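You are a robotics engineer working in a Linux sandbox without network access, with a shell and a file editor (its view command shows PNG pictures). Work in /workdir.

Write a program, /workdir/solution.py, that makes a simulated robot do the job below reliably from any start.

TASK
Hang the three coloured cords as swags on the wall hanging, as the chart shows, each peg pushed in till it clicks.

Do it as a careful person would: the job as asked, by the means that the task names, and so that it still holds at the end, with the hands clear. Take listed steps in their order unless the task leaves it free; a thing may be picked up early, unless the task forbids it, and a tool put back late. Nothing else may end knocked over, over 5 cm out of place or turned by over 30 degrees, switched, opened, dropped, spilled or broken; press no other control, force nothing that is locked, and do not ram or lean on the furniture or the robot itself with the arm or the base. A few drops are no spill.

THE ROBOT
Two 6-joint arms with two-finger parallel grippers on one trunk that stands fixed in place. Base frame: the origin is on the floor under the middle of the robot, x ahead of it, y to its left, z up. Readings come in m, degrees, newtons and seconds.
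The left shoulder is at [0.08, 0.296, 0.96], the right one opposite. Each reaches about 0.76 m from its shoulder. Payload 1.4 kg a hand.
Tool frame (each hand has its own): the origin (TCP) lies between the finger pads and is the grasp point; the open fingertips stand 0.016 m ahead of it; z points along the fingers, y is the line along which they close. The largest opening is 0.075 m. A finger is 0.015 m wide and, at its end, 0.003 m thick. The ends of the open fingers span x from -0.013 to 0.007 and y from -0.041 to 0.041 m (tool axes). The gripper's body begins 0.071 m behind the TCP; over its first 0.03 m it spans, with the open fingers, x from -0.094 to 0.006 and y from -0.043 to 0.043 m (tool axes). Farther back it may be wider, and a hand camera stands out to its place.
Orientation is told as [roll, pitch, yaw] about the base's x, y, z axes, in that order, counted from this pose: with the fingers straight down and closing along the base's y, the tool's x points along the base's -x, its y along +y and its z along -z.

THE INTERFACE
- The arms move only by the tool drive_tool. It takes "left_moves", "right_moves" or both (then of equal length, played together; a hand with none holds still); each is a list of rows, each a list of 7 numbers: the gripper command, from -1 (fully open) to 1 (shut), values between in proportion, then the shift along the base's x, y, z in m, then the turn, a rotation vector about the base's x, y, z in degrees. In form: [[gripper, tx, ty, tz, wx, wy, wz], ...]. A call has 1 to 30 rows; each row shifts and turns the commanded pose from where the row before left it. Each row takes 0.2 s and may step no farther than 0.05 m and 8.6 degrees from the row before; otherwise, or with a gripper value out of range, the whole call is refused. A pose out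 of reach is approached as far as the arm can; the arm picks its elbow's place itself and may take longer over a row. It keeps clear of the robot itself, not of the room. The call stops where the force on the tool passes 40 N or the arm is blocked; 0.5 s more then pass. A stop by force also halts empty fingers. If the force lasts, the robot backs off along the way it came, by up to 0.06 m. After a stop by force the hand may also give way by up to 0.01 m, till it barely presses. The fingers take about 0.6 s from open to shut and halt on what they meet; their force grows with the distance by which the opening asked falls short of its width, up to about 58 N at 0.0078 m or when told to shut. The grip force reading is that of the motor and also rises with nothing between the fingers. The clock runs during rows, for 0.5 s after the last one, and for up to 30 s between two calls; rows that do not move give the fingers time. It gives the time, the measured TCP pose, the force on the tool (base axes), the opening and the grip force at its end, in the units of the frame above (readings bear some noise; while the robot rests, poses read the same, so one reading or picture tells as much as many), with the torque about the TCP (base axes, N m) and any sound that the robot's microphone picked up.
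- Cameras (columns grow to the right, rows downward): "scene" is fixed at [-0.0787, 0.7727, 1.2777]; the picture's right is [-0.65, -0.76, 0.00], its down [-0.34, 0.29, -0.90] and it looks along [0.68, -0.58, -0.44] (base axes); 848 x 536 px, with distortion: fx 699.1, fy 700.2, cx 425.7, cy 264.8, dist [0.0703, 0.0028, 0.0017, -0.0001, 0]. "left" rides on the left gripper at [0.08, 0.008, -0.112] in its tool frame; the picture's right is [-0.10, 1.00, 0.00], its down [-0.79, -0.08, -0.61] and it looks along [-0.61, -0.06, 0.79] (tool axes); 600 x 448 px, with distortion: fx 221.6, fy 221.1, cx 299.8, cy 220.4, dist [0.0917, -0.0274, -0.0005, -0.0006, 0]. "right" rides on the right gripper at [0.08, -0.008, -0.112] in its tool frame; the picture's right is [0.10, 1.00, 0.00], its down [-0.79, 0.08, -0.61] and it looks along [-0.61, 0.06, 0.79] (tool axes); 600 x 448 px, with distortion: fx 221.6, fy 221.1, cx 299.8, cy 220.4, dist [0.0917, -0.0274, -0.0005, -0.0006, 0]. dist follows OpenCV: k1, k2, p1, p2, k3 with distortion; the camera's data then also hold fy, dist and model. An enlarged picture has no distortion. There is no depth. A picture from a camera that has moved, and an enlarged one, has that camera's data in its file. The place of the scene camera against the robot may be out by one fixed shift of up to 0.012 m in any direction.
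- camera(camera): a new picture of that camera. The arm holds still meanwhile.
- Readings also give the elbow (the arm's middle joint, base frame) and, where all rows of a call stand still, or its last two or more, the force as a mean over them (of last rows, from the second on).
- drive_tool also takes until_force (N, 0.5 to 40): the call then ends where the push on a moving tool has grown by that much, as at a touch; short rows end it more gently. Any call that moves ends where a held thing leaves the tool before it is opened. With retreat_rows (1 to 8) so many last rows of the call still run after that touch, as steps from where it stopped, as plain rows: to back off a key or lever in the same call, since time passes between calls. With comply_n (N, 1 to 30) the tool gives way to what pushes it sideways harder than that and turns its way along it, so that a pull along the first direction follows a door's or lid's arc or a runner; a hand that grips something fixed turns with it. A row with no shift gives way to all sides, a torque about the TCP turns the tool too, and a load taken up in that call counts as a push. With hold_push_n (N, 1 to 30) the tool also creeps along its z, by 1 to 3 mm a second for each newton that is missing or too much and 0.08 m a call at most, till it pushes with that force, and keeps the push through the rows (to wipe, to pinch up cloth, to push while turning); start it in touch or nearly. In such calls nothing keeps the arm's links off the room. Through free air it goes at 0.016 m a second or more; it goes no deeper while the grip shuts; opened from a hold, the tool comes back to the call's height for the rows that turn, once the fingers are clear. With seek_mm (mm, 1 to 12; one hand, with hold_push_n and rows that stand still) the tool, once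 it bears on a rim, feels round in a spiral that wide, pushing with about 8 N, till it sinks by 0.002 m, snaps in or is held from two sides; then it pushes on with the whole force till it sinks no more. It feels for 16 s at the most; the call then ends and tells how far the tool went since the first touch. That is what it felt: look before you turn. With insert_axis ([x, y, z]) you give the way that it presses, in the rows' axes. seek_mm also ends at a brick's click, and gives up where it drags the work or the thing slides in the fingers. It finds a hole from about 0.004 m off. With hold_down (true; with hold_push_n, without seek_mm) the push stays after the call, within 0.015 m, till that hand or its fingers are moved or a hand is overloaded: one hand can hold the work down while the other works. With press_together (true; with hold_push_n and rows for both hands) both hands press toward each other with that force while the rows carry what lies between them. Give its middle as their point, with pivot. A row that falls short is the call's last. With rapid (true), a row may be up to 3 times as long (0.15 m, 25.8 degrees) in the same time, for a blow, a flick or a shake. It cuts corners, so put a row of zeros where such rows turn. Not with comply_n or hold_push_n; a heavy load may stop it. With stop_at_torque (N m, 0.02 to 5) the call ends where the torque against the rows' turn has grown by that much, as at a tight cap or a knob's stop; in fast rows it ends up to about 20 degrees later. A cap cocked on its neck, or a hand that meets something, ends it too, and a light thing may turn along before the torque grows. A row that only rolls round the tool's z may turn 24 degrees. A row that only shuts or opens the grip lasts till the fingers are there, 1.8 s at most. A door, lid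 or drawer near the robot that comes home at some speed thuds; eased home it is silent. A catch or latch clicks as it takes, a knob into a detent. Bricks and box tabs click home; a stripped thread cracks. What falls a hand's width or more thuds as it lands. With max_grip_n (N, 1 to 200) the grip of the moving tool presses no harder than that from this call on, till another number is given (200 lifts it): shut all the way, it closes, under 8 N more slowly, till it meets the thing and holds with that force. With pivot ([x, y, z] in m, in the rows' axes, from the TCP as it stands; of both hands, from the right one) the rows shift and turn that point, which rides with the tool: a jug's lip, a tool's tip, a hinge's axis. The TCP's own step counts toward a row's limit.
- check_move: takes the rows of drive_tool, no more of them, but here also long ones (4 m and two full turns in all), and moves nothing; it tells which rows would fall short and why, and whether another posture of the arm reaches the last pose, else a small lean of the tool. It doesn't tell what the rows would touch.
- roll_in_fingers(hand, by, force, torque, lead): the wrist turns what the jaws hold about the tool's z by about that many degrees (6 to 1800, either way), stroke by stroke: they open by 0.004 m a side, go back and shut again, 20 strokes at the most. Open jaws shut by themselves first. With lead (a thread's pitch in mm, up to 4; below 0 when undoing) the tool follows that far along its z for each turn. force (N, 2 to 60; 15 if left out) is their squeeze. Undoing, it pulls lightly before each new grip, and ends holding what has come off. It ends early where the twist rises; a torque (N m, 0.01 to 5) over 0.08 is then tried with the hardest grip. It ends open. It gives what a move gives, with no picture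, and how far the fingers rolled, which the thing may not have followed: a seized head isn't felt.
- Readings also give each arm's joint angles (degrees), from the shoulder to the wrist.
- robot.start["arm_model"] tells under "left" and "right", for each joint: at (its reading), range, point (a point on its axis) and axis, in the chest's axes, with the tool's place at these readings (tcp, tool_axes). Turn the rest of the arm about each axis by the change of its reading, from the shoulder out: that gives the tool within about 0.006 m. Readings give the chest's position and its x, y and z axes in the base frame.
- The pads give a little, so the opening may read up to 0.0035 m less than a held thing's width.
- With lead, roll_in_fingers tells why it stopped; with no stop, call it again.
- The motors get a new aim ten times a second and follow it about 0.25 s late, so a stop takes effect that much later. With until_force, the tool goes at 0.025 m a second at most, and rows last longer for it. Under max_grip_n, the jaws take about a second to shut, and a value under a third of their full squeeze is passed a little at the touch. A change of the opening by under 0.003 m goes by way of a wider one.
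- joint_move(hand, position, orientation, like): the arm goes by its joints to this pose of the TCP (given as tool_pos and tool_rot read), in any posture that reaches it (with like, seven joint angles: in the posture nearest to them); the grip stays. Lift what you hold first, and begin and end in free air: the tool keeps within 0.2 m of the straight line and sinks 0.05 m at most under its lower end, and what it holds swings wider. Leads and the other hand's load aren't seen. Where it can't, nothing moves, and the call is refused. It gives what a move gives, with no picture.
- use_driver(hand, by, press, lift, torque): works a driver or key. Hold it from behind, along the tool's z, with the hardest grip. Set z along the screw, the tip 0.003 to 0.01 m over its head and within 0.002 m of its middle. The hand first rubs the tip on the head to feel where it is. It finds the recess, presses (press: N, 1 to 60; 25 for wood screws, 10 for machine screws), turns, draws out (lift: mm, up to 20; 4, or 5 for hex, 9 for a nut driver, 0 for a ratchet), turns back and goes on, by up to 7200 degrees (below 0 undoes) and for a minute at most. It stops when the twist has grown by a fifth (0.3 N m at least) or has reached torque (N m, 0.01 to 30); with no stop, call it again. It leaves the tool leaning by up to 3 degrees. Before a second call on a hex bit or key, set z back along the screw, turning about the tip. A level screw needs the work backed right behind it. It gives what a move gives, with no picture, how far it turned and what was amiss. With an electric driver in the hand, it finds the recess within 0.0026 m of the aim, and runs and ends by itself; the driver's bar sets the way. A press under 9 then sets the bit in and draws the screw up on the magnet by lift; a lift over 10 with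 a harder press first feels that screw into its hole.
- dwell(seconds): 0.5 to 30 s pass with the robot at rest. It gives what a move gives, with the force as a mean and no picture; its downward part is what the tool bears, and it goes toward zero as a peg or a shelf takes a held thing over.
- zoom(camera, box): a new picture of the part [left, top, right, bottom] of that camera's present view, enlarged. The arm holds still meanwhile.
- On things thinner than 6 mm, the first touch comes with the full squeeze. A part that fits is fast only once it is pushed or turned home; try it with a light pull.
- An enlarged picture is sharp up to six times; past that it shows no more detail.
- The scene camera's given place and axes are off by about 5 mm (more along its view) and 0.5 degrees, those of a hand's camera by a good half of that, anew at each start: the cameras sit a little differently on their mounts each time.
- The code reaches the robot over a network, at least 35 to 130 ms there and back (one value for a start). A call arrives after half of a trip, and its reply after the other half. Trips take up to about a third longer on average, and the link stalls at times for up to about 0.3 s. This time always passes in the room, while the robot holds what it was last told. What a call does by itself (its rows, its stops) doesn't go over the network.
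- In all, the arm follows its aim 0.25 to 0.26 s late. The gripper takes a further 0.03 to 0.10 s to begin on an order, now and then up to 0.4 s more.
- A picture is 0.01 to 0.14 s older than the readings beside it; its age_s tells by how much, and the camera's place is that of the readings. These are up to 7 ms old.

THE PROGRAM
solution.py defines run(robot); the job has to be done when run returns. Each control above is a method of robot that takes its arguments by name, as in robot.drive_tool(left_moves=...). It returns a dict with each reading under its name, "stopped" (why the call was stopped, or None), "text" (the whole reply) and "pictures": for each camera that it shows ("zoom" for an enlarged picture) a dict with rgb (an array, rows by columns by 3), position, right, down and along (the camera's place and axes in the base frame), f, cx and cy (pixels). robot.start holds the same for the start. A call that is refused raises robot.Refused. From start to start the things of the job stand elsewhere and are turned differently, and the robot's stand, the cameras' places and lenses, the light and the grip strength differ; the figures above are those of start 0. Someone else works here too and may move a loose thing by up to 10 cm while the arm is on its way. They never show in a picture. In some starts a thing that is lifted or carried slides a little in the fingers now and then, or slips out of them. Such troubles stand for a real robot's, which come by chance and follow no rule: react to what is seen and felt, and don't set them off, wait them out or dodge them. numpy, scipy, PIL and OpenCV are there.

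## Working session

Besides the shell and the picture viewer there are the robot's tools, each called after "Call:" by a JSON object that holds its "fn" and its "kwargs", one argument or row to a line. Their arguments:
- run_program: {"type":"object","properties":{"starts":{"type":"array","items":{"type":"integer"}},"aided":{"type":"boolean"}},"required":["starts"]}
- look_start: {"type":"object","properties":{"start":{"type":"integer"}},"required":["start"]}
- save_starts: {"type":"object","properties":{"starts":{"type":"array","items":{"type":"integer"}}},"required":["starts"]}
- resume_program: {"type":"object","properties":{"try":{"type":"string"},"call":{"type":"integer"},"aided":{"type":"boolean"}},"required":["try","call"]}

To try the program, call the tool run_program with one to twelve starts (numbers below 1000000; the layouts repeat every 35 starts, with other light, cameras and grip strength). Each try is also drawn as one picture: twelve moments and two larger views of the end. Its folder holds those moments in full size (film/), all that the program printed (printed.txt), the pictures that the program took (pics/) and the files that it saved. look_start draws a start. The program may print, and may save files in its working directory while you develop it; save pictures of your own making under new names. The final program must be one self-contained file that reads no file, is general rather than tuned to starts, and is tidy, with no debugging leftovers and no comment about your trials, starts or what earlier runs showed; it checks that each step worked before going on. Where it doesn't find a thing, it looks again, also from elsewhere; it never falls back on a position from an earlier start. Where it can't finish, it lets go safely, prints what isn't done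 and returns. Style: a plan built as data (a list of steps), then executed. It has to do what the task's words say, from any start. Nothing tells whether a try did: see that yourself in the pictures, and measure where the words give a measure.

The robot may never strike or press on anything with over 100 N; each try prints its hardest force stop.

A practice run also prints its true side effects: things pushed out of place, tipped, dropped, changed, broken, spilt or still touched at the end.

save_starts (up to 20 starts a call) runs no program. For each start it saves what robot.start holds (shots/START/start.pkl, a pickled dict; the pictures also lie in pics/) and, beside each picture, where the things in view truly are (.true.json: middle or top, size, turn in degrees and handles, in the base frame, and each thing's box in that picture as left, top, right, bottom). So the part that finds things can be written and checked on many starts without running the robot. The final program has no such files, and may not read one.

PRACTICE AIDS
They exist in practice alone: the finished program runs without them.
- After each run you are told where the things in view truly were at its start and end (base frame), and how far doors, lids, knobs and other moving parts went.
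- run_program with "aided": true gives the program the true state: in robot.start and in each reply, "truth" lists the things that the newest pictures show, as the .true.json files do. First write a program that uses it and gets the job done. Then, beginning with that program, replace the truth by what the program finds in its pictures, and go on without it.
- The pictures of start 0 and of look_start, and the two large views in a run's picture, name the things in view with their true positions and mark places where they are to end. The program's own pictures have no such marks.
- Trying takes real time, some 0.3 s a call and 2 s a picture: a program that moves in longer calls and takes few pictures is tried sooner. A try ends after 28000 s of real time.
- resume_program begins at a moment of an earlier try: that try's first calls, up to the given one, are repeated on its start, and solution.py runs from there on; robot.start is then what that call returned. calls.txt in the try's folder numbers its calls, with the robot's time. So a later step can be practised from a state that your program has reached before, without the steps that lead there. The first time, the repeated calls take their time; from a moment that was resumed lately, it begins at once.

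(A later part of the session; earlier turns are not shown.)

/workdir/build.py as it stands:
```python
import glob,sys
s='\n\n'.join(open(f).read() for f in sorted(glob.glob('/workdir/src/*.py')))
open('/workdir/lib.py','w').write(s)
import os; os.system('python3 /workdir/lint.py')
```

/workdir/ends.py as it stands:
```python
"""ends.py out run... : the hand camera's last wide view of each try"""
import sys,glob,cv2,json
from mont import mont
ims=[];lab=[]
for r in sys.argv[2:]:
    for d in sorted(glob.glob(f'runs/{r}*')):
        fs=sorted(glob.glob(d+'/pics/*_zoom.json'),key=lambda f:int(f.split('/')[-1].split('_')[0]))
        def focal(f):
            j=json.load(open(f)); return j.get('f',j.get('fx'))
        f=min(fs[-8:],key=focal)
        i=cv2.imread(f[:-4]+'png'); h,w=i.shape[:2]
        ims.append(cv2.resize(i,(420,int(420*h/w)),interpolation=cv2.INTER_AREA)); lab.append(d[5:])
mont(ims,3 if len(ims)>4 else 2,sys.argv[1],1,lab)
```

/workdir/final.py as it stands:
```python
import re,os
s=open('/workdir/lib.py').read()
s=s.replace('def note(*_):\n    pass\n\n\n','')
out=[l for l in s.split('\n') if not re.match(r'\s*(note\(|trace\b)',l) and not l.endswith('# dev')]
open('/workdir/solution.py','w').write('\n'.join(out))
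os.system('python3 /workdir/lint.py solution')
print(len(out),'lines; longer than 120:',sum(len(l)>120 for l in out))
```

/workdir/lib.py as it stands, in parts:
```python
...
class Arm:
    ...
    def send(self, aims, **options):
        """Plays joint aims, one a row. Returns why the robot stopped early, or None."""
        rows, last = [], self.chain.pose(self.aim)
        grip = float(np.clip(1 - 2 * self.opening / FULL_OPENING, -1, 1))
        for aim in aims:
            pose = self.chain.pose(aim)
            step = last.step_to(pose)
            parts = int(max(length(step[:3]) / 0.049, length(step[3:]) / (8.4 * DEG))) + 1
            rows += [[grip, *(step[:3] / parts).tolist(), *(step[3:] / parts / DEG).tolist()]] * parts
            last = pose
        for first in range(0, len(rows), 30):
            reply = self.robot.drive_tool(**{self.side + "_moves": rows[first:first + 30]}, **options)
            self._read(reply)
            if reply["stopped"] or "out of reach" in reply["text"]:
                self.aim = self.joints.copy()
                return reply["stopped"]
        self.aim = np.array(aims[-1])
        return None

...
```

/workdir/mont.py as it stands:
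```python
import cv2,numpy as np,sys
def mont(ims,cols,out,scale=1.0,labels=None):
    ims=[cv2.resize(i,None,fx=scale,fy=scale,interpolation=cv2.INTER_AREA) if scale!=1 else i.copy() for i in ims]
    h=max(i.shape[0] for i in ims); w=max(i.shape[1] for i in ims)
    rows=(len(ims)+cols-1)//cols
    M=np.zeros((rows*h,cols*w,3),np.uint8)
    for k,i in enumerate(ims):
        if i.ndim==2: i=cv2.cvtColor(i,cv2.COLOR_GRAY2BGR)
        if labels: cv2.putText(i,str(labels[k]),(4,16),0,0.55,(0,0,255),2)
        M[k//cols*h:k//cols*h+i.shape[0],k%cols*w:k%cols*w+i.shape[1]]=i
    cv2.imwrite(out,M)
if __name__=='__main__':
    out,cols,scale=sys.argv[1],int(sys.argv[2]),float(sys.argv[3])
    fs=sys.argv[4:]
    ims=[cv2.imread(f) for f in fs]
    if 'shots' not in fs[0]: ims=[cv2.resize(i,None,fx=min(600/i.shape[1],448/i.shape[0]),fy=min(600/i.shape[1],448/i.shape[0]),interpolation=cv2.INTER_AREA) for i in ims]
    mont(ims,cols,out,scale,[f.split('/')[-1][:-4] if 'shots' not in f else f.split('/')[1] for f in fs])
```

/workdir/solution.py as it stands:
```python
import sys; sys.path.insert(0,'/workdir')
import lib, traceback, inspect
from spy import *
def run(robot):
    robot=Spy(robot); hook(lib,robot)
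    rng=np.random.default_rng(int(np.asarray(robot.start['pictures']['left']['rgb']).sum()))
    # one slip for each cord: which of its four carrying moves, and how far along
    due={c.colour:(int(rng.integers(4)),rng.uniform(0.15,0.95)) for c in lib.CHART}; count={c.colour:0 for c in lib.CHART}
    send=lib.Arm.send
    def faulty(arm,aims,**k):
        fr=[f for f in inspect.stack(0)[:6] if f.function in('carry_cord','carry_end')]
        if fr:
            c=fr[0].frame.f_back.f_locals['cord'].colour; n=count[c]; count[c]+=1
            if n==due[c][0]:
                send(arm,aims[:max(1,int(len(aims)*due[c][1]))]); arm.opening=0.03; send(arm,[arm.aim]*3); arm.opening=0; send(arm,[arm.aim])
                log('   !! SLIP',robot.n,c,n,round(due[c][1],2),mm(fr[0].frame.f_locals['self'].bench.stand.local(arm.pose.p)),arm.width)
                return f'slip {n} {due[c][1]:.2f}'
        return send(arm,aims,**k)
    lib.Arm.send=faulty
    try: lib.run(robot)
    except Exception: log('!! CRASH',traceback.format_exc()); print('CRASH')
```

```bash
cd /workdir && python3 ends.py v/ends.png 040; sed -n '/SLIP.*yellow/,$p' runs/040_start731/log.txt | head -22 | cut -c1-190; echo; sed -n '/SLIP.*yellow/,$p' runs/040_start732/log.txt | grep -v likely | head -22 | cut -c1-190
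```

```text
   !! SLIP 268 yellow 3 0.93 [-71.6, -111.1, 29.1] 0.0
   !! PRINT 268 hang the second end of the yellow cord: slip 3 0.93
272 likely [('o', 516, 182), ('g', 512, 4), ('y', 511, 95), ('o', 516, 132), ('o', 608, 243), ('o', 516, 228), ('g', 519, 62), ('g', 584, 20), ('o', 575, 249), ('g', 621, 189), ('o', 533, 30
273 peg ([500.1, 96.1, 719.7], [-49.2, -34.4]) moved [-4.8, -8.5, -5.9] [0.7, 16.6, 5.6] q 0.52 yellow truth y [13.1, -4.9, -16.3] -17.0 52
273 peg ([497.3, 97.4, 722.8], [-47.4, -35.0]) moved [-13.9, -6.2, -5.6] [60.5, 3.8, -34.0] q 0.55 yellow truth y [10.3, -3.6, -13.2] -17.0 52
   273 415s way inf left 7 [-18.8, -111.5, -97.7] -47 40
   273 415s shift left 7 [-18.8, -111.5, -97.7] -47 [-100.0, -10.0, -94.5] -30 [-114.1, 67.2, 0.0] 47 35
   277 427s pinch 0.0 [-2.6, 2.0, 3.3]
   !! PRINT 277 hang the second end of the yellow cord: the fingers did not get the yellow cord
281 likely [('g', 528, 198), ('y', 503, 113), ('g', 529, 15), ('y', 582, 371), ('y', 530, 376), ('o', 529, 240), ('y', 539, 329), ('o', 459, 275), ('o', 572, 239), ('g', 535, 140), ('g', 581
286 likely [('o', 593, 225), ('o', 522, 172), ('o', 513, 240), ('y', 606, 346), ('y', 464, 330), ('o', 468, 284), ('o', 522, 417), ('o', 516, 358), ('g', 609, 164), ('o', 582, 408), ('y', 51
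293 likely [('o', 317, 101), ('g', 571, 148), ('g', 487, 114)]
295 likely [('g', 475, 119), ('g', 522, 188), ('g', 567, 153), ('y', 531, 122)]
299 likely [('o', 480, 310), ('o', 591, 333), ('o', 546, 303), ('o', 612, 292)]
302 likely [('g', 970, 163)]
305 likely [('o', 518, 333), ('o', 585, 328), ('o', 333, 554)]
308 likely []
   !! PRINT 308 hang the second end of the yellow cord: no loose yellow peg is to be seen
311 likely [('y', 531, 378), ('g', 528, 197), ('y', 504, 112), ('g', 531, 15), ('y', 540, 328), ('o', 452, 292), ('o', 528, 246), ('o', 470, 265), ('o', 576, 240), ('g', 535, 141), ('y', 583
316 likely [('o', 594, 222), ('o', 522, 171), ('o', 513, 240), ('y', 474, 336), ('o', 523, 416), ('o', 470, 284), ('o', 516, 356), ('g', 610, 167), ('y', 609, 343), ('o', 558, 417), ('o', 58
323 likely [('g', 569, 144), ('o', 314, 100), ('o', 328, 139), ('g', 488, 113)]
325 likely [('g', 475, 119), ('g', 522, 185), ('y', 527, 119), ('g', 564, 151)]

   !! SLIP 246 yellow 2 0.94 [-58.9, -106.6, 15.8] 0.0
   !! PRINT 246 hang the first end of the yellow cord: slip 2 0.94
251 peg ([354.3, 54.5, 725.1], [44.6, -0.1]) moved [-2.0, 0.1, -1.8] [1.0, 0.1, -3.4] q 0.75 yellow truth y [-14.7, 0.5, -4.9] 45.0 90
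252 peg ([428.8, -111.6, 728.0], [-78.3, -2.8]) moved [-0.9, 0.0, 1.1] [-5.4, 2.4, 9.8] q 0.61 yellow truth y [-18.2, -1.6, -4.0] 100.0 66
252 peg ([431.0, -109.9, 724.9], [-59.8, -24.1]) moved [-2.1, 2.2, -0.6] [-11.2, 5.7, 26.4] q 0.83 yellow truth y [-16.0, 0.1, -7.1] 100.0 66
   252 389s way 2.56 right 2 [-100.3, -7.9, -96.3] 45 43
254 peg ([352.2, 55.5, 725.3], [44.8, -0.1]) moved [-0.9, 2.2, 0.2] [1.1, 0.1, 0.2] q 0.82 yellow truth y [-16.8, 1.5, -4.7] 45.0 90
   256 397s landed [-0.5, -1.4, 2.4] [-0.7, -1.0, 1.0]
258 peg ([352.7, 55.1, 725.5], [44.9, -0.0]) moved [0.1, -0.6, 0.2] [0.9, 0.0, 0.1] q 0.73 yellow truth y [-16.3, 1.1, -4.5] 45.0 90
   258 398s grip miss [-1.3, 0.3, 0.2] [-0.9, -0.5, 1.2]
261 held ([352.9, 54.0, 754.6], [45.3, 0.4]) moved [0.1, 0.4, 0.6] [-0.2, -0.6, 0.6] q 0.71 yellow truth y [-15.1, 1.0, -4.4] 45.0 91
   !! PRINT 261 hang the first end of the yellow cord: the right arm finds no way past [0.4  0.03 1.11]
268 peg ([350.5, 55.5, 724.2], [46.2, -0.0]) moved [0.4, 0.8, -2.7] [0.8, 0.0, -1.8] q 0.84 yellow truth y [-16.5, 2.5, -5.8] 46.0 90
269 peg ([426.8, -109.1, 727.0], [-79.3, -1.6]) moved [-5.7, -7.6, 0.1] [-4.9, 1.9, -7.2] q 0.58 yellow truth y [-19.2, 0.9, -5.0] 100.0 66
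269 peg ([428.8, -107.6, 724.4], [-58.9, -24.3]) moved [-5.8, -5.3, -2.2] [-4.9, 6.2, 12.3] q 0.87 yellow truth y [-17.2, 2.4, -7.6] 100.0 66
   269 409s way 2.07 right 2 [-104.1, -6.9, -97.2] 46 47
271 peg ([351.9, 53.7, 725.5], [46.0, -0.0]) moved [-0.4, -2.3, 1.2] [0.9, 0.0, -0.2] q 0.85 yellow truth y [-15.1, 0.7, -4.5] 46.0 90
   273 417s landed [-1.8, -1.4, 3.5] [-0.8, 0.0, 0.3]
276 peg ([352.3, 53.0, 725.9], [46.0, 0.0]) moved [-0.2, -0.7, 0.4] [1.1, -0.0, 0.0] q 0.78 yellow truth y [-14.7, 0.0, -4.1] 46.0 90
   276 420s grip miss [-0.5, 1.2, 0.0] [0.0, -1.0, 1.2]
279 held ([351.4, 52.4, 754.3], [46.1, -0.2]) moved [-0.1, -0.0, 0.1] [0.1, 0.0, -0.0] q 0.74 yellow truth y [-15.6, 0.4, -3.7] 46.0 90
285 held ([415.1, 177.4, 809.3], [0.2, -0.2]) moved [-0.2, 0.1, 0.2] [0.0, 0.0, 0.2] q 0.78 yellow truth y [-13.9, 1.4, -4.7] 0.0 90
```

View /workdir/v/ends.png

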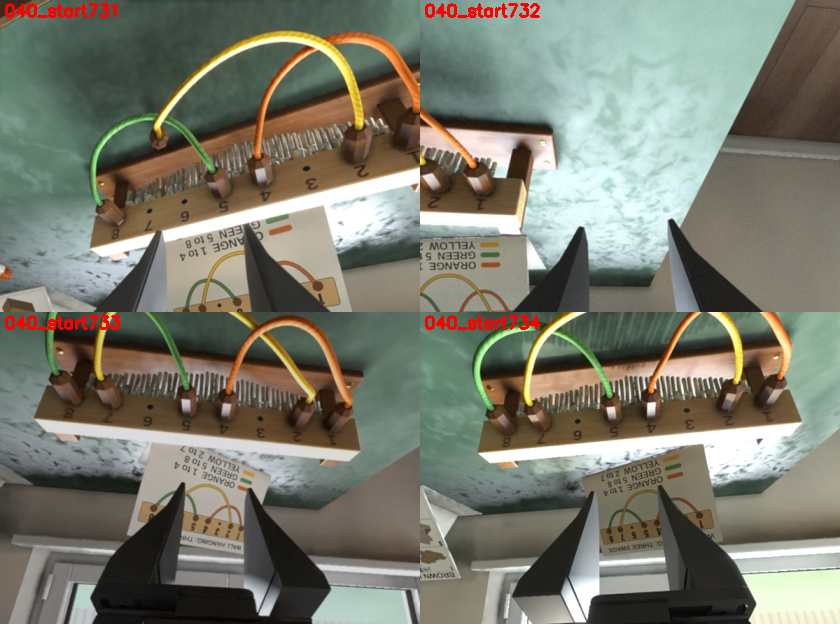

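```bash
cd /workdir && for s in 732 734; do grep -B9 -m1 'does not show' runs/040_start$s/log.txt | cut -c1-170; done; python3 mont.py v/a.png 2 0.6 $(for s in 732 734; do n=$(grep -m1 'does not show' runs/040_start$s/log.txt | awk '{printf "%03d",$3}'); echo runs/040_start$s/views/$n.png; done)
```

```text
80 likely [('o', 353, 152), ('y', 359, -147), ('o', 444, 212), ('o', 453, 137), ('o', 453, 68), ('o', 456, 31), ('o', 451, 183), ('o', 544, 202), ('o', 396, 234), ('o', 4
81 peg ([351.5, 151.5, 728.0], [-85.3, 0.1]) moved [0.4, -1.1, 1.1] [0.5, -0.1, 2.7] q 0.8 orange truth o [-13.5, 0.5, -2.0] 141.0 90
   81 124s way 0.48 left 4 [-102.8, 89.1, -93.4] -85 40
83 peg ([349.6, 154.2, 727.1], [-85.0, 0.2]) moved [-2.9, -1.6, -0.9] [0.2, -0.2, 0.3] q 0.73 orange truth o [-15.4, 3.2, -2.9] 141.0 90
   85 132s landed [-0.5, -0.4, 0.8] [-1.3, -0.2, 0.9]
86 peg ([348.4, 156.0, 725.8], [-95.3, 0.3]) moved [-1.9, -1.0, -1.3] [-0.3, -0.3, -10.3] q 0.47 orange truth o [-16.6, 3.0, -4.2] 91.0 90
   86 132s grip miss [1.8, -2.2, 1.8] [-1.3, -0.2, 0.9]
89 held ([343.7, 153.0, 750.4], [-91.2, -10.4]) moved [3.4, -2.1, -2.9] [3.3, 10.5, 4.1] q 0.22 orange truth o [-18.3, -1.0, -7.6] 70.0 91
89 held ([346.5, 163.0, 761.1], [-82.5, 15.4]) moved [-6.8, -0.3, 7.8] [-5.6, -16.2, 11.7] q 0.2 orange truth o [-15.5, 9.0, 3.1] 70.0 91
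   !! PRINT 89 hang the second end of the orange cord: the peg does not show between the fingers
84 peg ([358.7, 158.5, 727.1], [-83.8, -0.3]) moved [-2.0, 1.7, -0.3] [-0.1, -17.7, -0.1] q 0.57 orange truth o [-5.3, 7.5, -2.9] 138.0 90
84 peg ([358.7, 158.5, 727.2], [-83.8, -0.1]) moved [-2.0, -0.4, -1.8] [-0.2, 0.1, -25.1] q 0.57 orange truth o [-5.3, 7.5, -2.8] 138.0 90
84 peg ([358.7, 158.5, 727.1], [-83.7, -0.2]) moved [-1.7, -0.4, -0.2] [3.8, -17.5, -24.8] q 0.57 orange truth o [-5.3, 7.5, -2.9] 138.0 90
84 peg ([358.7, 158.4, 727.1], [-83.9, -0.1]) moved [-3.4, 3.5, -1.8] [-0.2, 0.0, 24.8] q 0.57 orange truth o [-5.3, 7.4, -2.9] 138.0 90
   86 139s landed [0.1, -0.8, 1.8] [0.5, 0.2, 1.1]
88 peg ([356.7, 158.5, 726.2], [-103.6, 0.2]) moved [-0.2, -2.0, -1.0] [-0.3, -0.1, -19.8] q 0.78 orange truth o [-5.3, 6.5, -3.8] 77.0 90
   88 140s grip miss [-0.2, -3.8, 1.3] [-0.4, -1.1, -0.3]
91 held ([348.9, 153.4, 749.9], [-98.6, -2.4]) moved [6.8, -4.0, -1.8] [-0.8, 2.5, 5.1] q 0.28 orange truth o [-10.1, -0.6, -6.1] 242.0 89
91 held ([353.8, 159.1, 758.0], [-84.2, 33.8]) moved [0.2, -0.8, 6.4] [-8.4, -35.7, 13.8] q 0.34 orange truth o [-5.2, 5.1, 2.0] 242.0 89
   !! PRINT 91 hang the second end of the orange cord: the peg does not show between the fingers
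```

View /workdir/v/a.png

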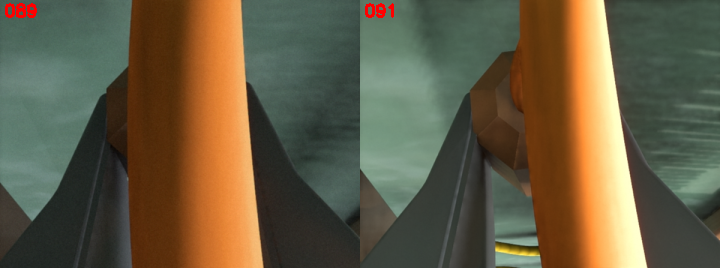

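```bash
cd /workdir && python3 build.py && python3 final.py && cp solution.py safe_041.py && cp -r src src_041 && wc solution.py && grep -nE "note\(|trace|# dev|open\(|import" solution.py
```

```text
1717 lines; longer than 120: 0
 1716 10430 86260 solution.py
7:from collections import Counter, namedtuple
8:from contextlib import suppress
9:from itertools import combinations, islice, product
11:import cv2
12:import numpy as np
13:from scipy import ndimage
14:from scipy.optimize import least_squares
15:from scipy.spatial.transform import Rotation
```

Call:
{"fn": "run_program", "kwargs": {
  "starts": [766,767,768,769,740,750,758,741,1025,1060]
}}

```text
start 766: the program ran to its end; ended at 381 s after 264 calls; force stops 0; side effects: none; picture: runs/041_start766/film.png
truly, at the start (base frame, m): orange swag cord middle [0.405, 0.405, 0.725]; orange cord peg middle [0.477, 0.444, 0.73], turned -92.0 degrees; orange cord peg middle [0.474, 0.36, 0.73], turned -92.0 degrees; green swag cord middle [0.574, -0.07, 0.725]; green cord peg middle [0.652, -0.045, 0.73], turned -104.0 degrees; green cord peg middle [0.632, -0.127, 0.73], turned -104.0 degrees; yellow swag cord middle [0.409, -0.123, 0.724]; yellow cord peg middle [0.442, -0.017, 0.73], turned -55.0 degrees; yellow cord peg middle [0.52, -0.128, 0.73], turned -55.0 degrees; brown kit mailer left front ear middle [0.423, -0.466, 0.721], turned to -0.0 degrees (shut 90.0, open 0.0); brown kit mailer left inner wall middle [0.505, -0.393, 0.721], turned to 0.0 degrees (shut 90.0, open 0.0); brown kit mailer left wall top middle [0.505, -0.425, 0.721], turned to 0.0 degrees (shut 90.0, open 0.0); brown kit mailer left outer wall middle [0.505, -0.457, 0.721], turned to -0.0 degrees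 (shut 90.0, open 0.0); brown kit mailer front wall middle [0.422, -0.58, 0.721], turned to 0.0 degrees (shut 90.0, open 0.0); brown kit mailer middle [0.505, -0.58, 0.721], turned -90.0 degrees; bead tin middle [0.585, -0.31, 0.73], turned -90.0 degrees
truly, at the end (base frame, m): orange swag cord middle [0.444, 0.3, 0.811]; orange cord peg middle [0.507, 0.364, 0.825], turned -90.0 degrees; orange cord peg middle [0.507, 0.232, 0.825], turned -90.0 degrees; green swag cord middle [0.445, 0.121, 0.811]; green cord peg middle [0.507, 0.188, 0.825], turned -89.0 degrees; green cord peg middle [0.507, 0.056, 0.825], turned -90.0 degrees; yellow swag cord middle [0.435, 0.212, 0.811]; yellow cord peg middle [0.507, 0.32, 0.825], turned -90.0 degrees; yellow cord peg middle [0.507, 0.1, 0.825], turned -90.0 degrees; brown kit mailer left front ear middle [0.423, -0.466, 0.721], turned to -0.0 degrees (shut 90.0, open 0.0); brown kit mailer front wall middle [0.422, -0.58, 0.721], turned to 0.0 degrees (shut 90.0, open 0.0); brown kit mailer left outer wall middle [0.505, -0.457, 0.721], turned to -0.0 degrees (shut 90.0, open 0.0); brown kit mailer left wall top middle [0.505, -0.425, 0.721], turned to 0.0 degrees (shut 90.0, open 0.0); brown kit mailer left inner wall middle [0.505, -0.393, 0.721], turned to 0.0 degrees (shut 90.0, open 0.0); brown kit mailer middle [0.505, -0.58, 0.721], turned -90.0 degrees; brown kit mailer right front ear middle [0.423, -0.694, 0.721], turned to -0.0 degrees (shut 90.0, open 0.0)
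truly, parts that move: brown kit mailer left front ear turns from 90 (shut) to 0 (open) degrees: -0 at the start, -0 to -0 on the way, -0 at the end; brown kit mailer left inner wall turns from 90 (shut) to 0 (open) degrees: 0 at the start, 0 to 0 on the way, 0 at the end; brown kit mailer left wall top turns from 90 (shut) to 0 (open) degrees: 0 at the start, 0 to 0 on the way, 0 at the end; brown kit mailer left outer wall turns from 90 (shut) to 0 (open) degrees: -0 at the start, -0 to -0 on the way, -0 at the end; brown kit mailer front wall turns from 90 (shut) to 0 (open) degrees: 0 at the start, 0 to 0 on the way, 0 at the end; brown kit mailer right front ear turns from 90 (shut) to 0 (open) degrees: -0 at the start, -0 to -0 on the way, -0 at the end; brown kit mailer left back ear turns from 90 (shut) to 0 (open) degrees: 0 at the start, 0 to 0 on the way, 0 at the end
All three swags hang, and every peg has clicked.

start 767: the program ran to its end; ended at 370 s after 246 calls; force stops 0; side effects: none; picture: runs/041_start767/film.png
truly, at the start (base frame, m): orange swag cord middle [0.336, 0.423, 0.725]; orange cord peg middle [0.417, 0.433, 0.73], turned -114.0 degrees; orange cord peg middle [0.383, 0.356, 0.73], turned -114.0 degrees; green swag cord middle [0.525, -0.234, 0.725]; green cord peg middle [0.587, -0.287, 0.73], turned -99.0 degrees; yellow swag cord middle [0.334, -0.252, 0.724]; yellow cord peg middle [0.374, -0.148, 0.73], turned -59.0 degrees; yellow cord peg middle [0.444, -0.265, 0.73], turned -59.0 degrees; brown kit mailer left front ear middle [0.373, -0.616, 0.721], turned to -0.0 degrees (shut 90.0, open 0.0); brown kit mailer left inner wall middle [0.455, -0.543, 0.721], turned to 0.0 degrees (shut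 90.0, open 0.0); brown kit mailer left wall top middle [0.455, -0.575, 0.721], turned to 0.0 degrees (shut 90.0, open 0.0); brown kit mailer left outer wall middle [0.455, -0.607, 0.721], turned to -0.0 degrees (shut 90.0, open 0.0); bead tin middle [0.535, -0.46, 0.73], turned -90.0 degrees; brown kit mailer front wall middle [0.372, -0.73, 0.721], turned to 0.0 degrees (shut 90.0, open 0.0); brown kit mailer middle [0.455, -0.73, 0.721], turned -90.0 degrees; cord hank middle [0.615, -0.535, 0.73], turned -5.0 degrees
truly, at the end (base frame, m): orange swag cord middle [0.395, 0.15, 0.811]; orange cord peg middle [0.457, 0.214, 0.825], turned -90.0 degrees; orange cord peg middle [0.457, 0.082, 0.825], turned -90.0 degrees; green swag cord middle [0.394, -0.03, 0.811]; green cord peg middle [0.457, 0.038, 0.825], turned -90.0 degrees; green cord peg middle [0.457, -0.094, 0.825], turned -90.0 degrees; yellow swag cord middle [0.385, 0.058, 0.811]; yellow cord peg middle [0.457, 0.17, 0.825], turned -90.0 degrees; yellow cord peg middle [0.457, -0.05, 0.825], turned -90.0 degrees; brown kit mailer left front ear middle [0.373, -0.616, 0.721], turned to -0.0 degrees (shut 90.0, open 0.0); brown kit mailer left inner wall middle [0.455, -0.543, 0.721], turned to 0.0 degrees (shut 90.0, open 0.0); brown kit mailer left wall top middle [0.455, -0.575, 0.721], turned to 0.0 degrees (shut 90.0, open 0.0); brown kit mailer left outer wall middle [0.455, -0.607, 0.721], turned to -0.0 degrees (shut 90.0, open 0.0); bead tin middle [0.535, -0.46, 0.73], turned -90.0 degrees; brown kit mailer front wall middle [0.372, -0.73, 0.721], turned to 0.0 degrees (shut 90.0, open 0.0); brown kit mailer left back ear middle [0.537, -0.616, 0.721], turned to 0.0 degrees (shut 90.0,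 open 0.0)
truly, parts that move: brown kit mailer left front ear turns from 90 (shut) to 0 (open) degrees: -0 at the start, -0 to -0 on the way, -0 at the end; brown kit mailer left inner wall turns from 90 (shut) to 0 (open) degrees: 0 at the start, 0 to 0 on the way, 0 at the end; brown kit mailer left wall top turns from 90 (shut) to 0 (open) degrees: 0 at the start, 0 to 0 on the way, 0 at the end; brown kit mailer left outer wall turns from 90 (shut) to 0 (open) degrees: -0 at the start, -0 to -0 on the way, -0 at the end; brown kit mailer front wall turns from 90 (shut) to 0 (open) degrees: 0 at the start, 0 to 0 on the way, 0 at the end; brown kit mailer left back ear turns from 90 (shut) to 0 (open) degrees: 0 at the start, 0 to 0 on the way, 0 at the end; brown kit mailer left lid wing turns from 90 (shut) to 0 (open) degrees: 0 at the start, 0 to 0 on the way, 0 at the end
All three swags hang, and every peg has clicked.

start 768: the program ran to its end; ended at 393 s after 266 calls; force stops 0; side effects: none; picture: runs/041_start768/film.png
truly, at the start (base frame, m): orange swag cord middle [0.51, 0.218, 0.725]; orange cord peg middle [0.57, 0.273, 0.73], turned -77.0 degrees; orange cord peg middle [0.589, 0.191, 0.73], turned -79.0 degrees; green swag cord middle [0.665, -0.327, 0.725]; green cord peg middle [0.721, -0.268, 0.73], turned -74.0 degrees; green cord peg middle [0.744, -0.348, 0.73], turned -74.0 degrees; yellow swag cord middle [0.483, -0.291, 0.73]; yellow cord peg middle [0.566, -0.206, 0.73], turned -88.0 degrees; yellow cord peg middle [0.57, -0.342, 0.73], turned -88.0 degrees; brown kit mailer left front ear middle [0.373, -0.716, 0.721], turned to -0.0 degrees (shut 90.0, open 0.0); brown kit mailer left inner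 wall middle [0.455, -0.643, 0.721], turned to 0.0 degrees (shut 90.0, open 0.0); brown kit mailer left wall top middle [0.455, -0.675, 0.721], turned to 0.0 degrees (shut 90.0, open 0.0); bead tin middle [0.535, -0.56, 0.73], turned -90.0 degrees; brown kit mailer left outer wall middle [0.455, -0.707, 0.721], turned to -0.0 degrees (shut 90.0, open 0.0)
truly, at the end (base frame, m): orange swag cord middle [0.393, 0.049, 0.814]; orange cord peg middle [0.457, 0.114, 0.825], turned -90.0 degrees; orange cord peg middle [0.457, -0.018, 0.825], turned -90.0 degrees; green swag cord middle [0.394, -0.127, 0.811]; green cord peg middle [0.457, -0.062, 0.825], turned -90.0 degrees; green cord peg middle [0.457, -0.194, 0.825], turned -90.0 degrees; yellow swag cord middle [0.388, -0.045, 0.818]; yellow cord peg middle [0.457, 0.07, 0.825], turned -89.0 degrees; yellow cord peg middle [0.457, -0.15, 0.825], turned -90.0 degrees; brown kit mailer left inner wall middle [0.455, -0.643, 0.721], turned to 0.0 degrees (shut 90.0, open 0.0); bead tin middle [0.535, -0.56, 0.73], turned -90.0 degrees; brown kit mailer left front ear middle [0.373, -0.716, 0.721], turned to -0.0 degrees (shut 90.0, open 0.0); brown kit mailer left wall top middle [0.455, -0.675, 0.721], turned to 0.0 degrees (shut 90.0, open 0.0); brown kit mailer left outer wall middle [0.455, -0.707, 0.721], turned to -0.0 degrees (shut 90.0, open 0.0)
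truly, parts that move: brown kit mailer left front ear turns from 90 (shut) to 0 (open) degrees: -0 at the start, -0 to -0 on the way, -0 at the end; brown kit mailer left inner wall turns from 90 (shut) to 0 (open) degrees: 0 at the start, 0 to 0 on the way, 0 at the end; brown kit mailer left wall top turns from 90 (shut) to 0 (open) degrees: 0 at the start, 0 to 0 on the way, 0 at the end; brown kit mailer left outer wall turns from 90 (shut) to 0 (open) degrees: -0 at the start, -0 to -0 on the way, -0 at the end; brown kit mailer left back ear turns from 90 (shut) to 0 (open) degrees: 0 at the start, 0 to 0 on the way, 0 at the end
All three swags hang, and every peg has clicked.

start 769: the program ran to its end; ended at 403 s after 269 calls; force stops 0; side effects: none; picture: runs/041_start769/film.png
truly, at the start (base frame, m): orange swag cord middle [0.484, 0.399, 0.725]; orange cord peg middle [0.565, 0.413, 0.73], turned -111.0 degrees; orange cord peg middle [0.535, 0.335, 0.73], turned -111.0 degrees; green cord peg middle [0.729, -0.137, 0.73], turned -69.0 degrees; green cord peg middle [0.76, -0.216, 0.73], turned -69.0 degrees; yellow swag cord middle [0.318, -0.246, 0.724]; yellow cord peg middle [0.398, -0.168, 0.73], turned -83.0 degrees; yellow cord peg middle [0.414, -0.303, 0.73], turned -83.0 degrees; brown kit mailer left front ear middle [0.373, -0.616, 0.721], turned to -0.0 degrees (shut 90.0, open 0.0); brown kit mailer left inner wall middle [0.455, -0.543, 0.721], turned to 0.0 degrees (shut 90.0, open 0.0); brown kit mailer left wall top middle [0.455, -0.575, 0.721], turned to 0.0 degrees (shut 90.0, open 0.0); brown kit mailer left outer wall middle [0.455, -0.607, 0.721], turned to -0.0 degrees (shut 90.0, open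 0.0); bead tin middle [0.535, -0.46, 0.73], turned -90.0 degrees; brown kit mailer front wall middle [0.372, -0.73, 0.721], turned to 0.0 degrees (shut 90.0, open 0.0); brown kit mailer left back ear middle [0.537, -0.616, 0.721], turned to 0.0 degrees (shut 90.0, open 0.0); brown kit mailer middle [0.455, -0.73, 0.721], turned -90.0 degrees
truly, at the end (base frame, m): orange swag cord middle [0.394, 0.15, 0.812]; orange cord peg middle [0.457, 0.214, 0.825], turned -90.0 degrees; orange cord peg middle [0.457, 0.082, 0.825], turned -90.0 degrees; green swag cord middle [0.395, -0.026, 0.811]; green cord peg middle [0.457, 0.038, 0.825], turned -90.0 degrees; green cord peg middle [0.457, -0.094, 0.825], turned -90.0 degrees; yellow swag cord middle [0.385, 0.062, 0.812]; yellow cord peg middle [0.457, 0.17, 0.825], turned -90.0 degrees; yellow cord peg middle [0.457, -0.05, 0.825], turned -91.0 degrees; brown kit mailer left front ear middle [0.373, -0.616, 0.721], turned to -0.0 degrees (shut 90.0, open 0.0); brown kit mailer left inner wall middle [0.455, -0.543, 0.721], turned to 0.0 degrees (shut 90.0, open 0.0); brown kit mailer left wall top middle [0.455, -0.575, 0.721], turned to 0.0 degrees (shut 90.0, open 0.0); brown kit mailer left outer wall middle [0.455, -0.607, 0.721], turned to -0.0 degrees (shut 90.0, open 0.0); bead tin middle [0.535, -0.46, 0.73], turned -90.0 degrees; brown kit mailer front wall middle [0.372, -0.73, 0.721], turned to 0.0 degrees (shut 90.0, open 0.0); brown kit mailer left back ear middle [0.537, -0.616, 0.721], turned to 0.0 degrees (shut 90.0, open 0.0)
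truly, parts that move: brown kit mailer left front ear turns from 90 (shut) to 0 (open) degrees: -0 at the start, -0 to -0 on the way, -0 at the end; brown kit mailer left inner wall turns from 90 (shut) to 0 (open) degrees: 0 at the start, 0 to 0 on the way, 0 at the end; brown kit mailer left wall top turns from 90 (shut) to 0 (open) degrees: 0 at the start, 0 to 0 on the way, 0 at the end; brown kit mailer left outer wall turns from 90 (shut) to 0 (open) degrees: -0 at the start, -0 to -0 on the way, -0 at the end; brown kit mailer front wall turns from 90 (shut) to 0 (open) degrees: 0 at the start, 0 to 0 on the way, 0 at the end; brown kit mailer left back ear turns from 90 (shut) to 0 (open) degrees: 0 at the start, 0 to 0 on the way, 0 at the end; brown kit mailer left lid wing turns from 90 (shut) to 0 (open) degrees: 0 at the start, 0 to 0 on the way, 0 at the end
All three swags hang, and every peg has clicked.

start 740: the program ran to its end; ended at 415 s after 271 calls; force stops 0; side effects: none; picture: runs/041_start740/film.png
truly, at the start (base frame, m): orange swag cord middle [0.362, 0.387, 0.725]; orange cord peg middle [0.444, 0.381, 0.73], turned -125.0 degrees; orange cord peg middle [0.395, 0.312, 0.73], turned -125.0 degrees; green swag cord middle [0.57, -0.127, 0.735]; green cord peg middle [0.629, -0.118, 0.73], turned -128.0 degrees; yellow swag cord middle [0.418, -0.323, 0.724]; yellow cord peg middle [0.471, -0.225, 0.73], turned -66.0 degrees; yellow cord peg middle [0.526, -0.349, 0.73], turned -66.0 degrees; brown kit mailer left front ear middle [0.373, -0.616, 0.721], turned to -0.0 degrees (shut 90.0, open 0.0); brown kit mailer left inner wall middle [0.455, -0.543, 0.721], turned to 0.0 degrees (shut 90.0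, open 0.0); brown kit mailer left wall top middle [0.455, -0.575, 0.721], turned to 0.0 degrees (shut 90.0, open 0.0); brown kit mailer left outer wall middle [0.455, -0.607, 0.721], turned to -0.0 degrees (shut 90.0, open 0.0); bead tin middle [0.535, -0.46, 0.73], turned -90.0 degrees; brown kit mailer front wall middle [0.372, -0.73, 0.721], turned to 0.0 degrees (shut 90.0, open 0.0); brown kit mailer left back ear middle [0.537, -0.616, 0.721], turned to 0.0 degrees (shut 90.0, open 0.0); brown kit mailer middle [0.455, -0.73, 0.721], turned -90.0 degrees
truly, at the end (base frame, m): orange swag cord middle [0.395, 0.15, 0.811]; orange cord peg middle [0.457, 0.214, 0.825], turned -90.0 degrees; orange cord peg middle [0.457, 0.082, 0.825], turned -90.0 degrees; green swag cord middle [0.417, -0.029, 0.826]; green cord peg middle [0.457, 0.038, 0.825], turned -90.0 degrees; green cord peg middle [0.457, -0.094, 0.825], turned -90.0 degrees; yellow swag cord middle [0.386, 0.058, 0.809]; yellow cord peg middle [0.457, 0.17, 0.825], turned -90.0 degrees; yellow cord peg middle [0.457, -0.05, 0.825], turned -90.0 degrees; brown kit mailer left front ear middle [0.373, -0.616, 0.721], turned to -0.0 degrees (shut 90.0, open 0.0); brown kit mailer left inner wall middle [0.455, -0.543, 0.721], turned to 0.0 degrees (shut 90.0, open 0.0); brown kit mailer left wall top middle [0.455, -0.575, 0.721], turned to 0.0 degrees (shut 90.0, open 0.0); brown kit mailer left outer wall middle [0.455, -0.607, 0.721], turned to -0.0 degrees (shut 90.0, open 0.0); bead tin middle [0.535, -0.46, 0.73], turned -90.0 degrees; brown kit mailer front wall middle [0.372, -0.73, 0.721], turned to 0.0 degrees (shut 90.0, open 0.0); brown kit mailer left back ear middle [0.537, -0.616,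 0.721], turned to 0.0 degrees (shut 90.0, open 0.0)
truly, parts that move: brown kit mailer left front ear turns from 90 (shut) to 0 (open) degrees: -0 at the start, -0 to -0 on the way, -0 at the end; brown kit mailer left inner wall turns from 90 (shut) to 0 (open) degrees: 0 at the start, 0 to 0 on the way, 0 at the end; brown kit mailer left wall top turns from 90 (shut) to 0 (open) degrees: 0 at the start, 0 to 0 on the way, 0 at the end; brown kit mailer left outer wall turns from 90 (shut) to 0 (open) degrees: -0 at the start, -0 to -0 on the way, -0 at the end; brown kit mailer front wall turns from 90 (shut) to 0 (open) degrees: 0 at the start, 0 to 0 on the way, 0 at the end; brown kit mailer left back ear turns from 90 (shut) to 0 (open) degrees: 0 at the start, 0 to 0 on the way, 0 at the end; brown kit mailer left lid wing turns from 90 (shut) to 0 (open) degrees: 0 at the start, 0 to 0 on the way, 0 at the end
All three swags hang, and every peg has clicked.

start 750: the program ran to its end; ended at 428 s after 294 calls; force stops 0; side effects: none; picture: runs/041_start750/film.png
truly, at the start (base frame, m): orange swag cord middle [0.515, 0.27, 0.725]; orange cord peg middle [0.577, 0.324, 0.73], turned -80.0 degrees; green swag cord middle [0.547, -0.221, 0.728]; green cord peg middle [0.599, -0.191, 0.73], turned -110.0 degrees; green cord peg middle [0.57, -0.27, 0.73], turned -110.0 degrees; yellow swag cord middle [0.422, -0.427, 0.724]; yellow cord peg middle [0.488, -0.338, 0.73], turned -74.0 degrees; yellow cord peg middle [0.526, -0.468, 0.73], turned -74.0 degrees; brown kit mailer left front ear middle [0.373, -0.716, 0.721], turned to -0.0 degrees (shut 90.0, open 0.0); brown kit mailer left inner wall middle [0.455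, -0.643, 0.721], turned to 0.0 degrees (shut 90.0, open 0.0); brown kit mailer left wall top middle [0.455, -0.675, 0.721], turned to 0.0 degrees (shut 90.0, open 0.0); bead tin middle [0.535, -0.56, 0.73], turned -90.0 degrees; brown kit mailer left outer wall middle [0.455, -0.707, 0.721], turned to -0.0 degrees (shut 90.0, open 0.0)
truly, at the end (base frame, m): orange swag cord middle [0.395, 0.05, 0.811]; orange cord peg middle [0.457, 0.114, 0.825], turned -90.0 degrees; orange cord peg middle [0.457, -0.018, 0.825], turned -90.0 degrees; green swag cord middle [0.418, -0.131, 0.826]; green cord peg middle [0.457, -0.062, 0.825], turned -90.0 degrees; green cord peg middle [0.457, -0.194, 0.825], turned -90.0 degrees; yellow swag cord middle [0.386, -0.042, 0.808]; yellow cord peg middle [0.457, 0.07, 0.825], turned -90.0 degrees; yellow cord peg middle [0.457, -0.15, 0.825], turned -90.0 degrees; brown kit mailer left inner wall middle [0.455, -0.643, 0.721], turned to 0.0 degrees (shut 90.0, open 0.0); brown kit mailer left front ear middle [0.373, -0.716, 0.721], turned to -0.0 degrees (shut 90.0, open 0.0); brown kit mailer left wall top middle [0.455, -0.675, 0.721], turned to 0.0 degrees (shut 90.0, open 0.0); bead tin middle [0.535, -0.56, 0.73], turned -90.0 degrees; brown kit mailer left outer wall middle [0.455, -0.707, 0.721], turned to -0.0 degrees (shut 90.0, open 0.0)
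truly, parts that move: brown kit mailer left front ear turns from 90 (shut) to 0 (open) degrees: -0 at the start, -0 to -0 on the way, -0 at the end; brown kit mailer left inner wall turns from 90 (shut) to 0 (open) degrees: 0 at the start, 0 to 0 on the way, 0 at the end; brown kit mailer left wall top turns from 90 (shut) to 0 (open) degrees: 0 at the start, 0 to 0 on the way, 0 at the end; brown kit mailer left outer wall turns from 90 (shut) to 0 (open) degrees: -0 at the start, -0 to -0 on the way, -0 at the end; brown kit mailer left back ear turns from 90 (shut) to 0 (open) degrees: 0 at the start, 0 to 0 on the way, 0 at the end; brown kit mailer left lid wing turns from 90 (shut) to 0 (open) degrees: 0 at the start, 0 to 0 on the way, 0 at the end
All three swags hang, and every peg has clicked.

start 758: the program ran to its end; ended at 740 s after 469 calls; force stops 0; side effects: none; picture: runs/041_start758/film.png
truly, at the start (base frame, m): orange swag cord middle [0.523, 0.273, 0.725]; orange cord peg middle [0.585, 0.326, 0.73], turned -80.0 degrees; orange cord peg middle [0.6, 0.244, 0.73], turned -80.0 degrees; green swag cord middle [0.607, -0.338, 0.725]; green cord peg middle [0.687, -0.323, 0.73], turned -110.0 degrees; green cord peg middle [0.658, -0.402, 0.73], turned -110.0 degrees; yellow swag cord middle [0.469, -0.236, 0.731]; yellow cord peg middle [0.576, -0.196, 0.73], turned -126.0 degrees; yellow cord peg middle [0.495, -0.305, 0.73], turned -126.0 degrees; brown kit mailer left inner wall middle [0.455, -0.643, 0.721], turned to 0.0 degrees (shut 90.0, open 0.0); brown kit mailer left front ear middle [0.373, -0.716, 0.721], turned to -0.0 degrees (shut 90.0, open 0.0); brown kit mailer left wall top middle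 [0.455, -0.675, 0.721], turned to 0.0 degrees (shut 90.0, open 0.0); bead tin middle [0.535, -0.56, 0.73], turned -90.0 degrees; brown kit mailer left outer wall middle [0.455, -0.707, 0.721], turned to -0.0 degrees (shut 90.0, open 0.0)
truly, at the end (base frame, m): orange swag cord middle [0.394, 0.05, 0.814]; orange cord peg middle [0.457, 0.114, 0.825], turned -90.0 degrees; orange cord peg middle [0.457, -0.018, 0.825], turned -90.0 degrees; green swag cord middle [0.397, -0.13, 0.807]; green cord peg middle [0.457, -0.062, 0.825], turned -90.0 degrees; green cord peg middle [0.457, -0.194, 0.825], turned -90.0 degrees; yellow swag cord middle [0.393, -0.036, 0.822]; yellow cord peg middle [0.457, -0.15, 0.825], turned 90.0 degrees; yellow cord peg middle [0.457, 0.07, 0.825], turned -89.0 degrees; brown kit mailer left inner wall middle [0.455, -0.643, 0.721], turned to 0.0 degrees (shut 90.0, open 0.0); bead tin middle [0.535, -0.56, 0.73], turned -90.0 degrees; brown kit mailer left wall top middle [0.455, -0.675, 0.721], turned to 0.0 degrees (shut 90.0, open 0.0); brown kit mailer left front ear middle [0.373, -0.716, 0.721], turned to -0.0 degrees (shut 90.0, open 0.0); brown kit mailer left outer wall middle [0.455, -0.707, 0.721], turned to -0.0 degrees (shut 90.0, open 0.0)
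truly, parts that move: brown kit mailer left inner wall turns from 90 (shut) to 0 (open) degrees: 0 at the start, 0 to 0 on the way, 0 at the end; brown kit mailer left front ear turns from 90 (shut) to 0 (open) degrees: -0 at the start, -0 to -0 on the way, -0 at the end; brown kit mailer left wall top turns from 90 (shut) to 0 (open) degrees: 0 at the start, 0 to 0 on the way, 0 at the end; brown kit mailer left outer wall turns from 90 (shut) to 0 (open) degrees: -0 at the start, -0 to -0 on the way, -0 at the end; brown kit mailer left lid wing turns from 90 (shut) to 0 (open) degrees: 0 at the start, 0 to 0 on the way, 0 at the end; brown kit mailer left back ear turns from 90 (shut) to 0 (open) degrees: 0 at the start, 0 to 0 on the way, 0 at the end
hang the second end of the yellow cord: no loose yellow peg is to be seen
hang the second end of the yellow cord: no loose yellow peg is to be seen
hang the second end of the yellow cord: no loose yellow peg is to be seen
hang the second end of the yellow cord: no loose yellow peg is to be seen
finish the yellow cord: no loose yellow peg is to be seen
All three swags hang, and every peg has clicked.

start 741: the program ran to its end; ended at 377 s after 255 calls; force stops 0; side effects: none; picture: runs/041_start741/film.png
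truly, at the start (base frame, m): orange swag cord middle [0.407, 0.391, 0.725]; orange cord peg middle [0.482, 0.425, 0.73], turned -96.0 degrees; orange cord peg middle [0.472, 0.342, 0.73], turned -96.0 degrees; green swag cord middle [0.568, -0.197, 0.725]; green cord peg middle [0.603, -0.123, 0.73], turned -56.0 degrees; green cord peg middle [0.649, -0.193, 0.73], turned -56.0 degrees; yellow swag cord middle [0.296, -0.133, 0.722]; yellow cord peg middle [0.392, -0.076, 0.73], turned -97.0 degrees; yellow cord peg middle [0.375, -0.211, 0.73], turned -97.0 degrees
truly, at the end (base frame, m): orange swag cord middle [0.394, 0.15, 0.811]; orange cord peg middle [0.457, 0.214, 0.825], turned -90.0 degrees; orange cord peg middle [0.457, 0.082, 0.825], turned -90.0 degrees; green swag cord middle [0.394, -0.03, 0.811]; green cord peg middle [0.457, 0.038, 0.825], turned -90.0 degrees; green cord peg middle [0.457, -0.094, 0.825], turned -90.0 degrees; yellow swag cord middle [0.385, 0.058, 0.811]; yellow cord peg middle [0.457, 0.17, 0.825], turned -90.0 degrees; yellow cord peg middle [0.457, -0.05, 0.825], turned -90.0 degrees; brown kit mailer left front ear middle [0.373, -0.616, 0.721], turned to -0.0 degrees (shut 90.0, open 0.0); brown kit mailer left inner wall middle [0.455, -0.543, 0.721], turned to 0.0 degrees (shut 90.0, open 0.0); brown kit mailer left wall top middle [0.455, -0.575, 0.721], turned to 0.0 degrees (shut 90.0, open 0.0); brown kit mailer left outer wall middle [0.455, -0.607, 0.721], turned to -0.0 degrees (shut 90.0, open 0.0); bead tin middle [0.535, -0.46, 0.73], turned -90.0 degrees; brown kit mailer front wall middle [0.372, -0.73, 0.721], turned to 0.0 degrees (shut 90.0, open 0.0); brown kit mailer left back ear middle [0.537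, -0.616, 0.721], turned to 0.0 degrees (shut 90.0, open 0.0)
truly, parts that move: brown kit mailer left front ear turns from 90 (shut) to 0 (open) degrees: -0 at the start, -0 to -0 on the way, -0 at the end; brown kit mailer left inner wall turns from 90 (shut) to 0 (open) degrees: 0 at the start, 0 to 0 on the way, 0 at the end; brown kit mailer left wall top turns from 90 (shut) to 0 (open) degrees: 0 at the start, 0 to 0 on the way, 0 at the end; brown kit mailer left outer wall turns from 90 (shut) to 0 (open) degrees: -0 at the start, -0 to -0 on the way, -0 at the end; brown kit mailer front wall turns from 90 (shut) to 0 (open) degrees: 0 at the start, 0 to 0 on the way, 0 at the end; brown kit mailer left back ear turns from 90 (shut) to 0 (open) degrees: 0 at the start, 0 to 0 on the way, 0 at the end; brown kit mailer left lid wing turns from 90 (shut) to 0 (open) degrees: 0 at the start, 0 to 0 on the way, 0 at the end
All three swags hang, and every peg has clicked.

start 1025: the program ran to its end; ended at 570 s after 400 calls; force stops 0; side effects: none; picture: runs/041_start1025/film.png
truly, at the start (base frame, m): orange swag cord middle [0.124, 0.624, 0.725]; orange cord peg middle [0.094, 0.7, 0.73], turned -9.0 degrees; orange cord peg middle [0.177, 0.687, 0.73], turned -9.0 degrees; green swag cord middle [0.595, 0.215, 0.725]; yellow swag cord middle [0.512, 0.108, 0.724]; yellow cord peg middle [0.472, 0.213, 0.73], turned -17.0 degrees; yellow cord peg middle [0.602, 0.173, 0.73], turned -17.0 degrees
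truly, at the end (base frame, m): orange swag cord middle [0.211, 0.417, 0.812]; orange cord peg middle [0.207, 0.51, 0.825], turned -45.0 degrees; orange cord peg middle [0.3, 0.416, 0.825], turned -45.0 degrees; green swag cord middle [0.332, 0.298, 0.812]; green cord peg middle [0.332, 0.385, 0.825], turned -45.0 degrees; green cord peg middle [0.425, 0.292, 0.825], turned -45.0 degrees; yellow swag cord middle [0.264, 0.35, 0.813]; yellow cord peg middle [0.238, 0.478, 0.825], turned -45.0 degrees; yellow cord peg middle [0.394, 0.323, 0.825], turned -45.0 degrees; swag chart middle [0.508, 0.611, 0.822], turned -57.0 degrees
truly, parts that move: brown kit mailer left inner wall turns from 90 (shut) to 0 (open) degrees: 0 at the start, 0 to 0 on the way, 0 at the end; brown kit mailer left wall top turns from 90 (shut) to 0 (open) degrees: 0 at the start, 0 to 0 on the way, 0 at the end; brown kit mailer left back ear turns from 90 (shut) to 0 (open) degrees: 0 at the start, 0 to 0 on the way, 0 at the end; brown kit mailer left outer wall turns from 90 (shut) to 0 (open) degrees: -0 at the start, -0 to -0 on the way, -0 at the end; brown kit mailer left lid wing turns from 90 (shut) to 0 (open) degrees: 0 at the start, 0 to 0 on the way, 0 at the end; brown kit mailer left front ear turns from 90 (shut) to 0 (open) degrees: -0 at the start, -0 to -0 on the way, -0 at the end
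All three swags hang, and every peg has clicked.

start 1060: the program ran to its end; ended at 556 s after 391 calls; force stops 0; side effects: none; picture: runs/041_start1060/film.png
truly, at the start (base frame, m): orange swag cord middle [0.124, 0.624, 0.725]; orange cord peg middle [0.094, 0.7, 0.73], turned -9.0 degrees; orange cord peg middle [0.177, 0.687, 0.73], turned -9.0 degrees; green swag cord middle [0.595, 0.215, 0.725]; green cord peg middle [0.569, 0.291, 0.73], turned -12.0 degrees; green cord peg middle [0.651, 0.273, 0.73], turned -12.0 degrees; yellow swag cord middle [0.512, 0.109, 0.724]; yellow cord peg middle [0.472, 0.213, 0.73], turned -17.0 degrees; yellow cord peg middle [0.602, 0.173, 0.73], turned -17.0 degrees; brown kit mailer left front ear middle [0.735, -0.136, 0.721], turned to -0.0 degrees (shut 90.0, open 0.0)
truly, at the end (base frame, m): orange swag cord middle [0.211, 0.418, 0.812]; orange cord peg middle [0.207, 0.51, 0.825], turned -45.0 degrees; orange cord peg middle [0.3, 0.416, 0.825], turned -45.0 degrees; green swag cord middle [0.332, 0.298, 0.812]; green cord peg middle [0.332, 0.385, 0.825], turned -45.0 degrees; green cord peg middle [0.425, 0.292, 0.825], turned -45.0 degrees; yellow swag cord middle [0.264, 0.351, 0.812]; yellow cord peg middle [0.238, 0.479, 0.825], turned -45.0 degrees; yellow cord peg middle [0.394, 0.323, 0.825], turned -45.0 degrees; swag chart middle [0.508, 0.611, 0.822], turned -57.0 degrees
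truly, parts that move: brown kit mailer left front ear turns from 90 (shut) to 0 (open) degrees: -0 at the start, -0 to -0 on the way, -0 at the end; brown kit mailer left inner wall turns from 90 (shut) to 0 (open) degrees: 0 at the start, 0 to 0 on the way, 0 at the end; brown kit mailer left wall top turns from 90 (shut) to 0 (open) degrees: 0 at the start, 0 to 0 on the way, 0 at the end; brown kit mailer left outer wall turns from 90 (shut) to 0 (open) degrees: -0 at the start, -0 to -0 on the way, -0 at the end; brown kit mailer left back ear turns from 90 (shut) to 0 (open) degrees: 0 at the start, 0 to 0 on the way, 0 at the end
All three swags hang, and every peg has clicked.
```

```bash
cd /workdir && ls runs/041_start758/pics | wc -l; ls runs/041_start758/pics | tail -3; ls runs/041_start758/film; awk '{print $1,$2,$4}' runs/041_start758/calls.txt | sed -n '215,262p' | tr '\n' ';' | sed 's/drive_tool/d/g'
```

```text
412
517_zoom.png
518_zoom.json
518_zoom.png
00_0s.png
01_27s.png
02_71s.png
03_94s.png
04_135s.png
05_172s.png
06_244s.png
07_308s.png
08_429s.png
09_533s.png
10_694s.png
11_740s.png
215 339.0 d;216 340.3 d;217 342.4 d;218 344.6 d;219 344.8 zoom;220 345.0 zoom;221 347.4 zoom;222 350.1 zoom;223 350.6 zoom;224 352.1 d;225 352.2 zoom;226 352.5 zoom;227 355.1 zoom;228 357.7 zoom;229 358.2 zoom;230 361.1 d;231 361.3 zoom;232 363.4 d;233 365.9 d;234 366.0 zoom;235 366.2 zoom;236 368.9 zoom;237 371.6 zoom;238 374.4 d;239 376.5 d;240 376.6 zoom;241 376.8 zoom;242 381.0 d;243 383.2 d;244 383.4 zoom;245 383.6 zoom;246 386.2 zoom;247 390.5 d;248 390.6 zoom;249 390.9 zoom;250 396.1 d;251 398.8 d;252 398.9 zoom;253 400.4 d;254 400.6 zoom;255 402.9 d;256 403.0 zoom;257 406.1 d;258 406.3 zoom;259 406.5 zoom;260 408.9 zoom;261 411.2 zoom;262 411.7 zoom;
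```

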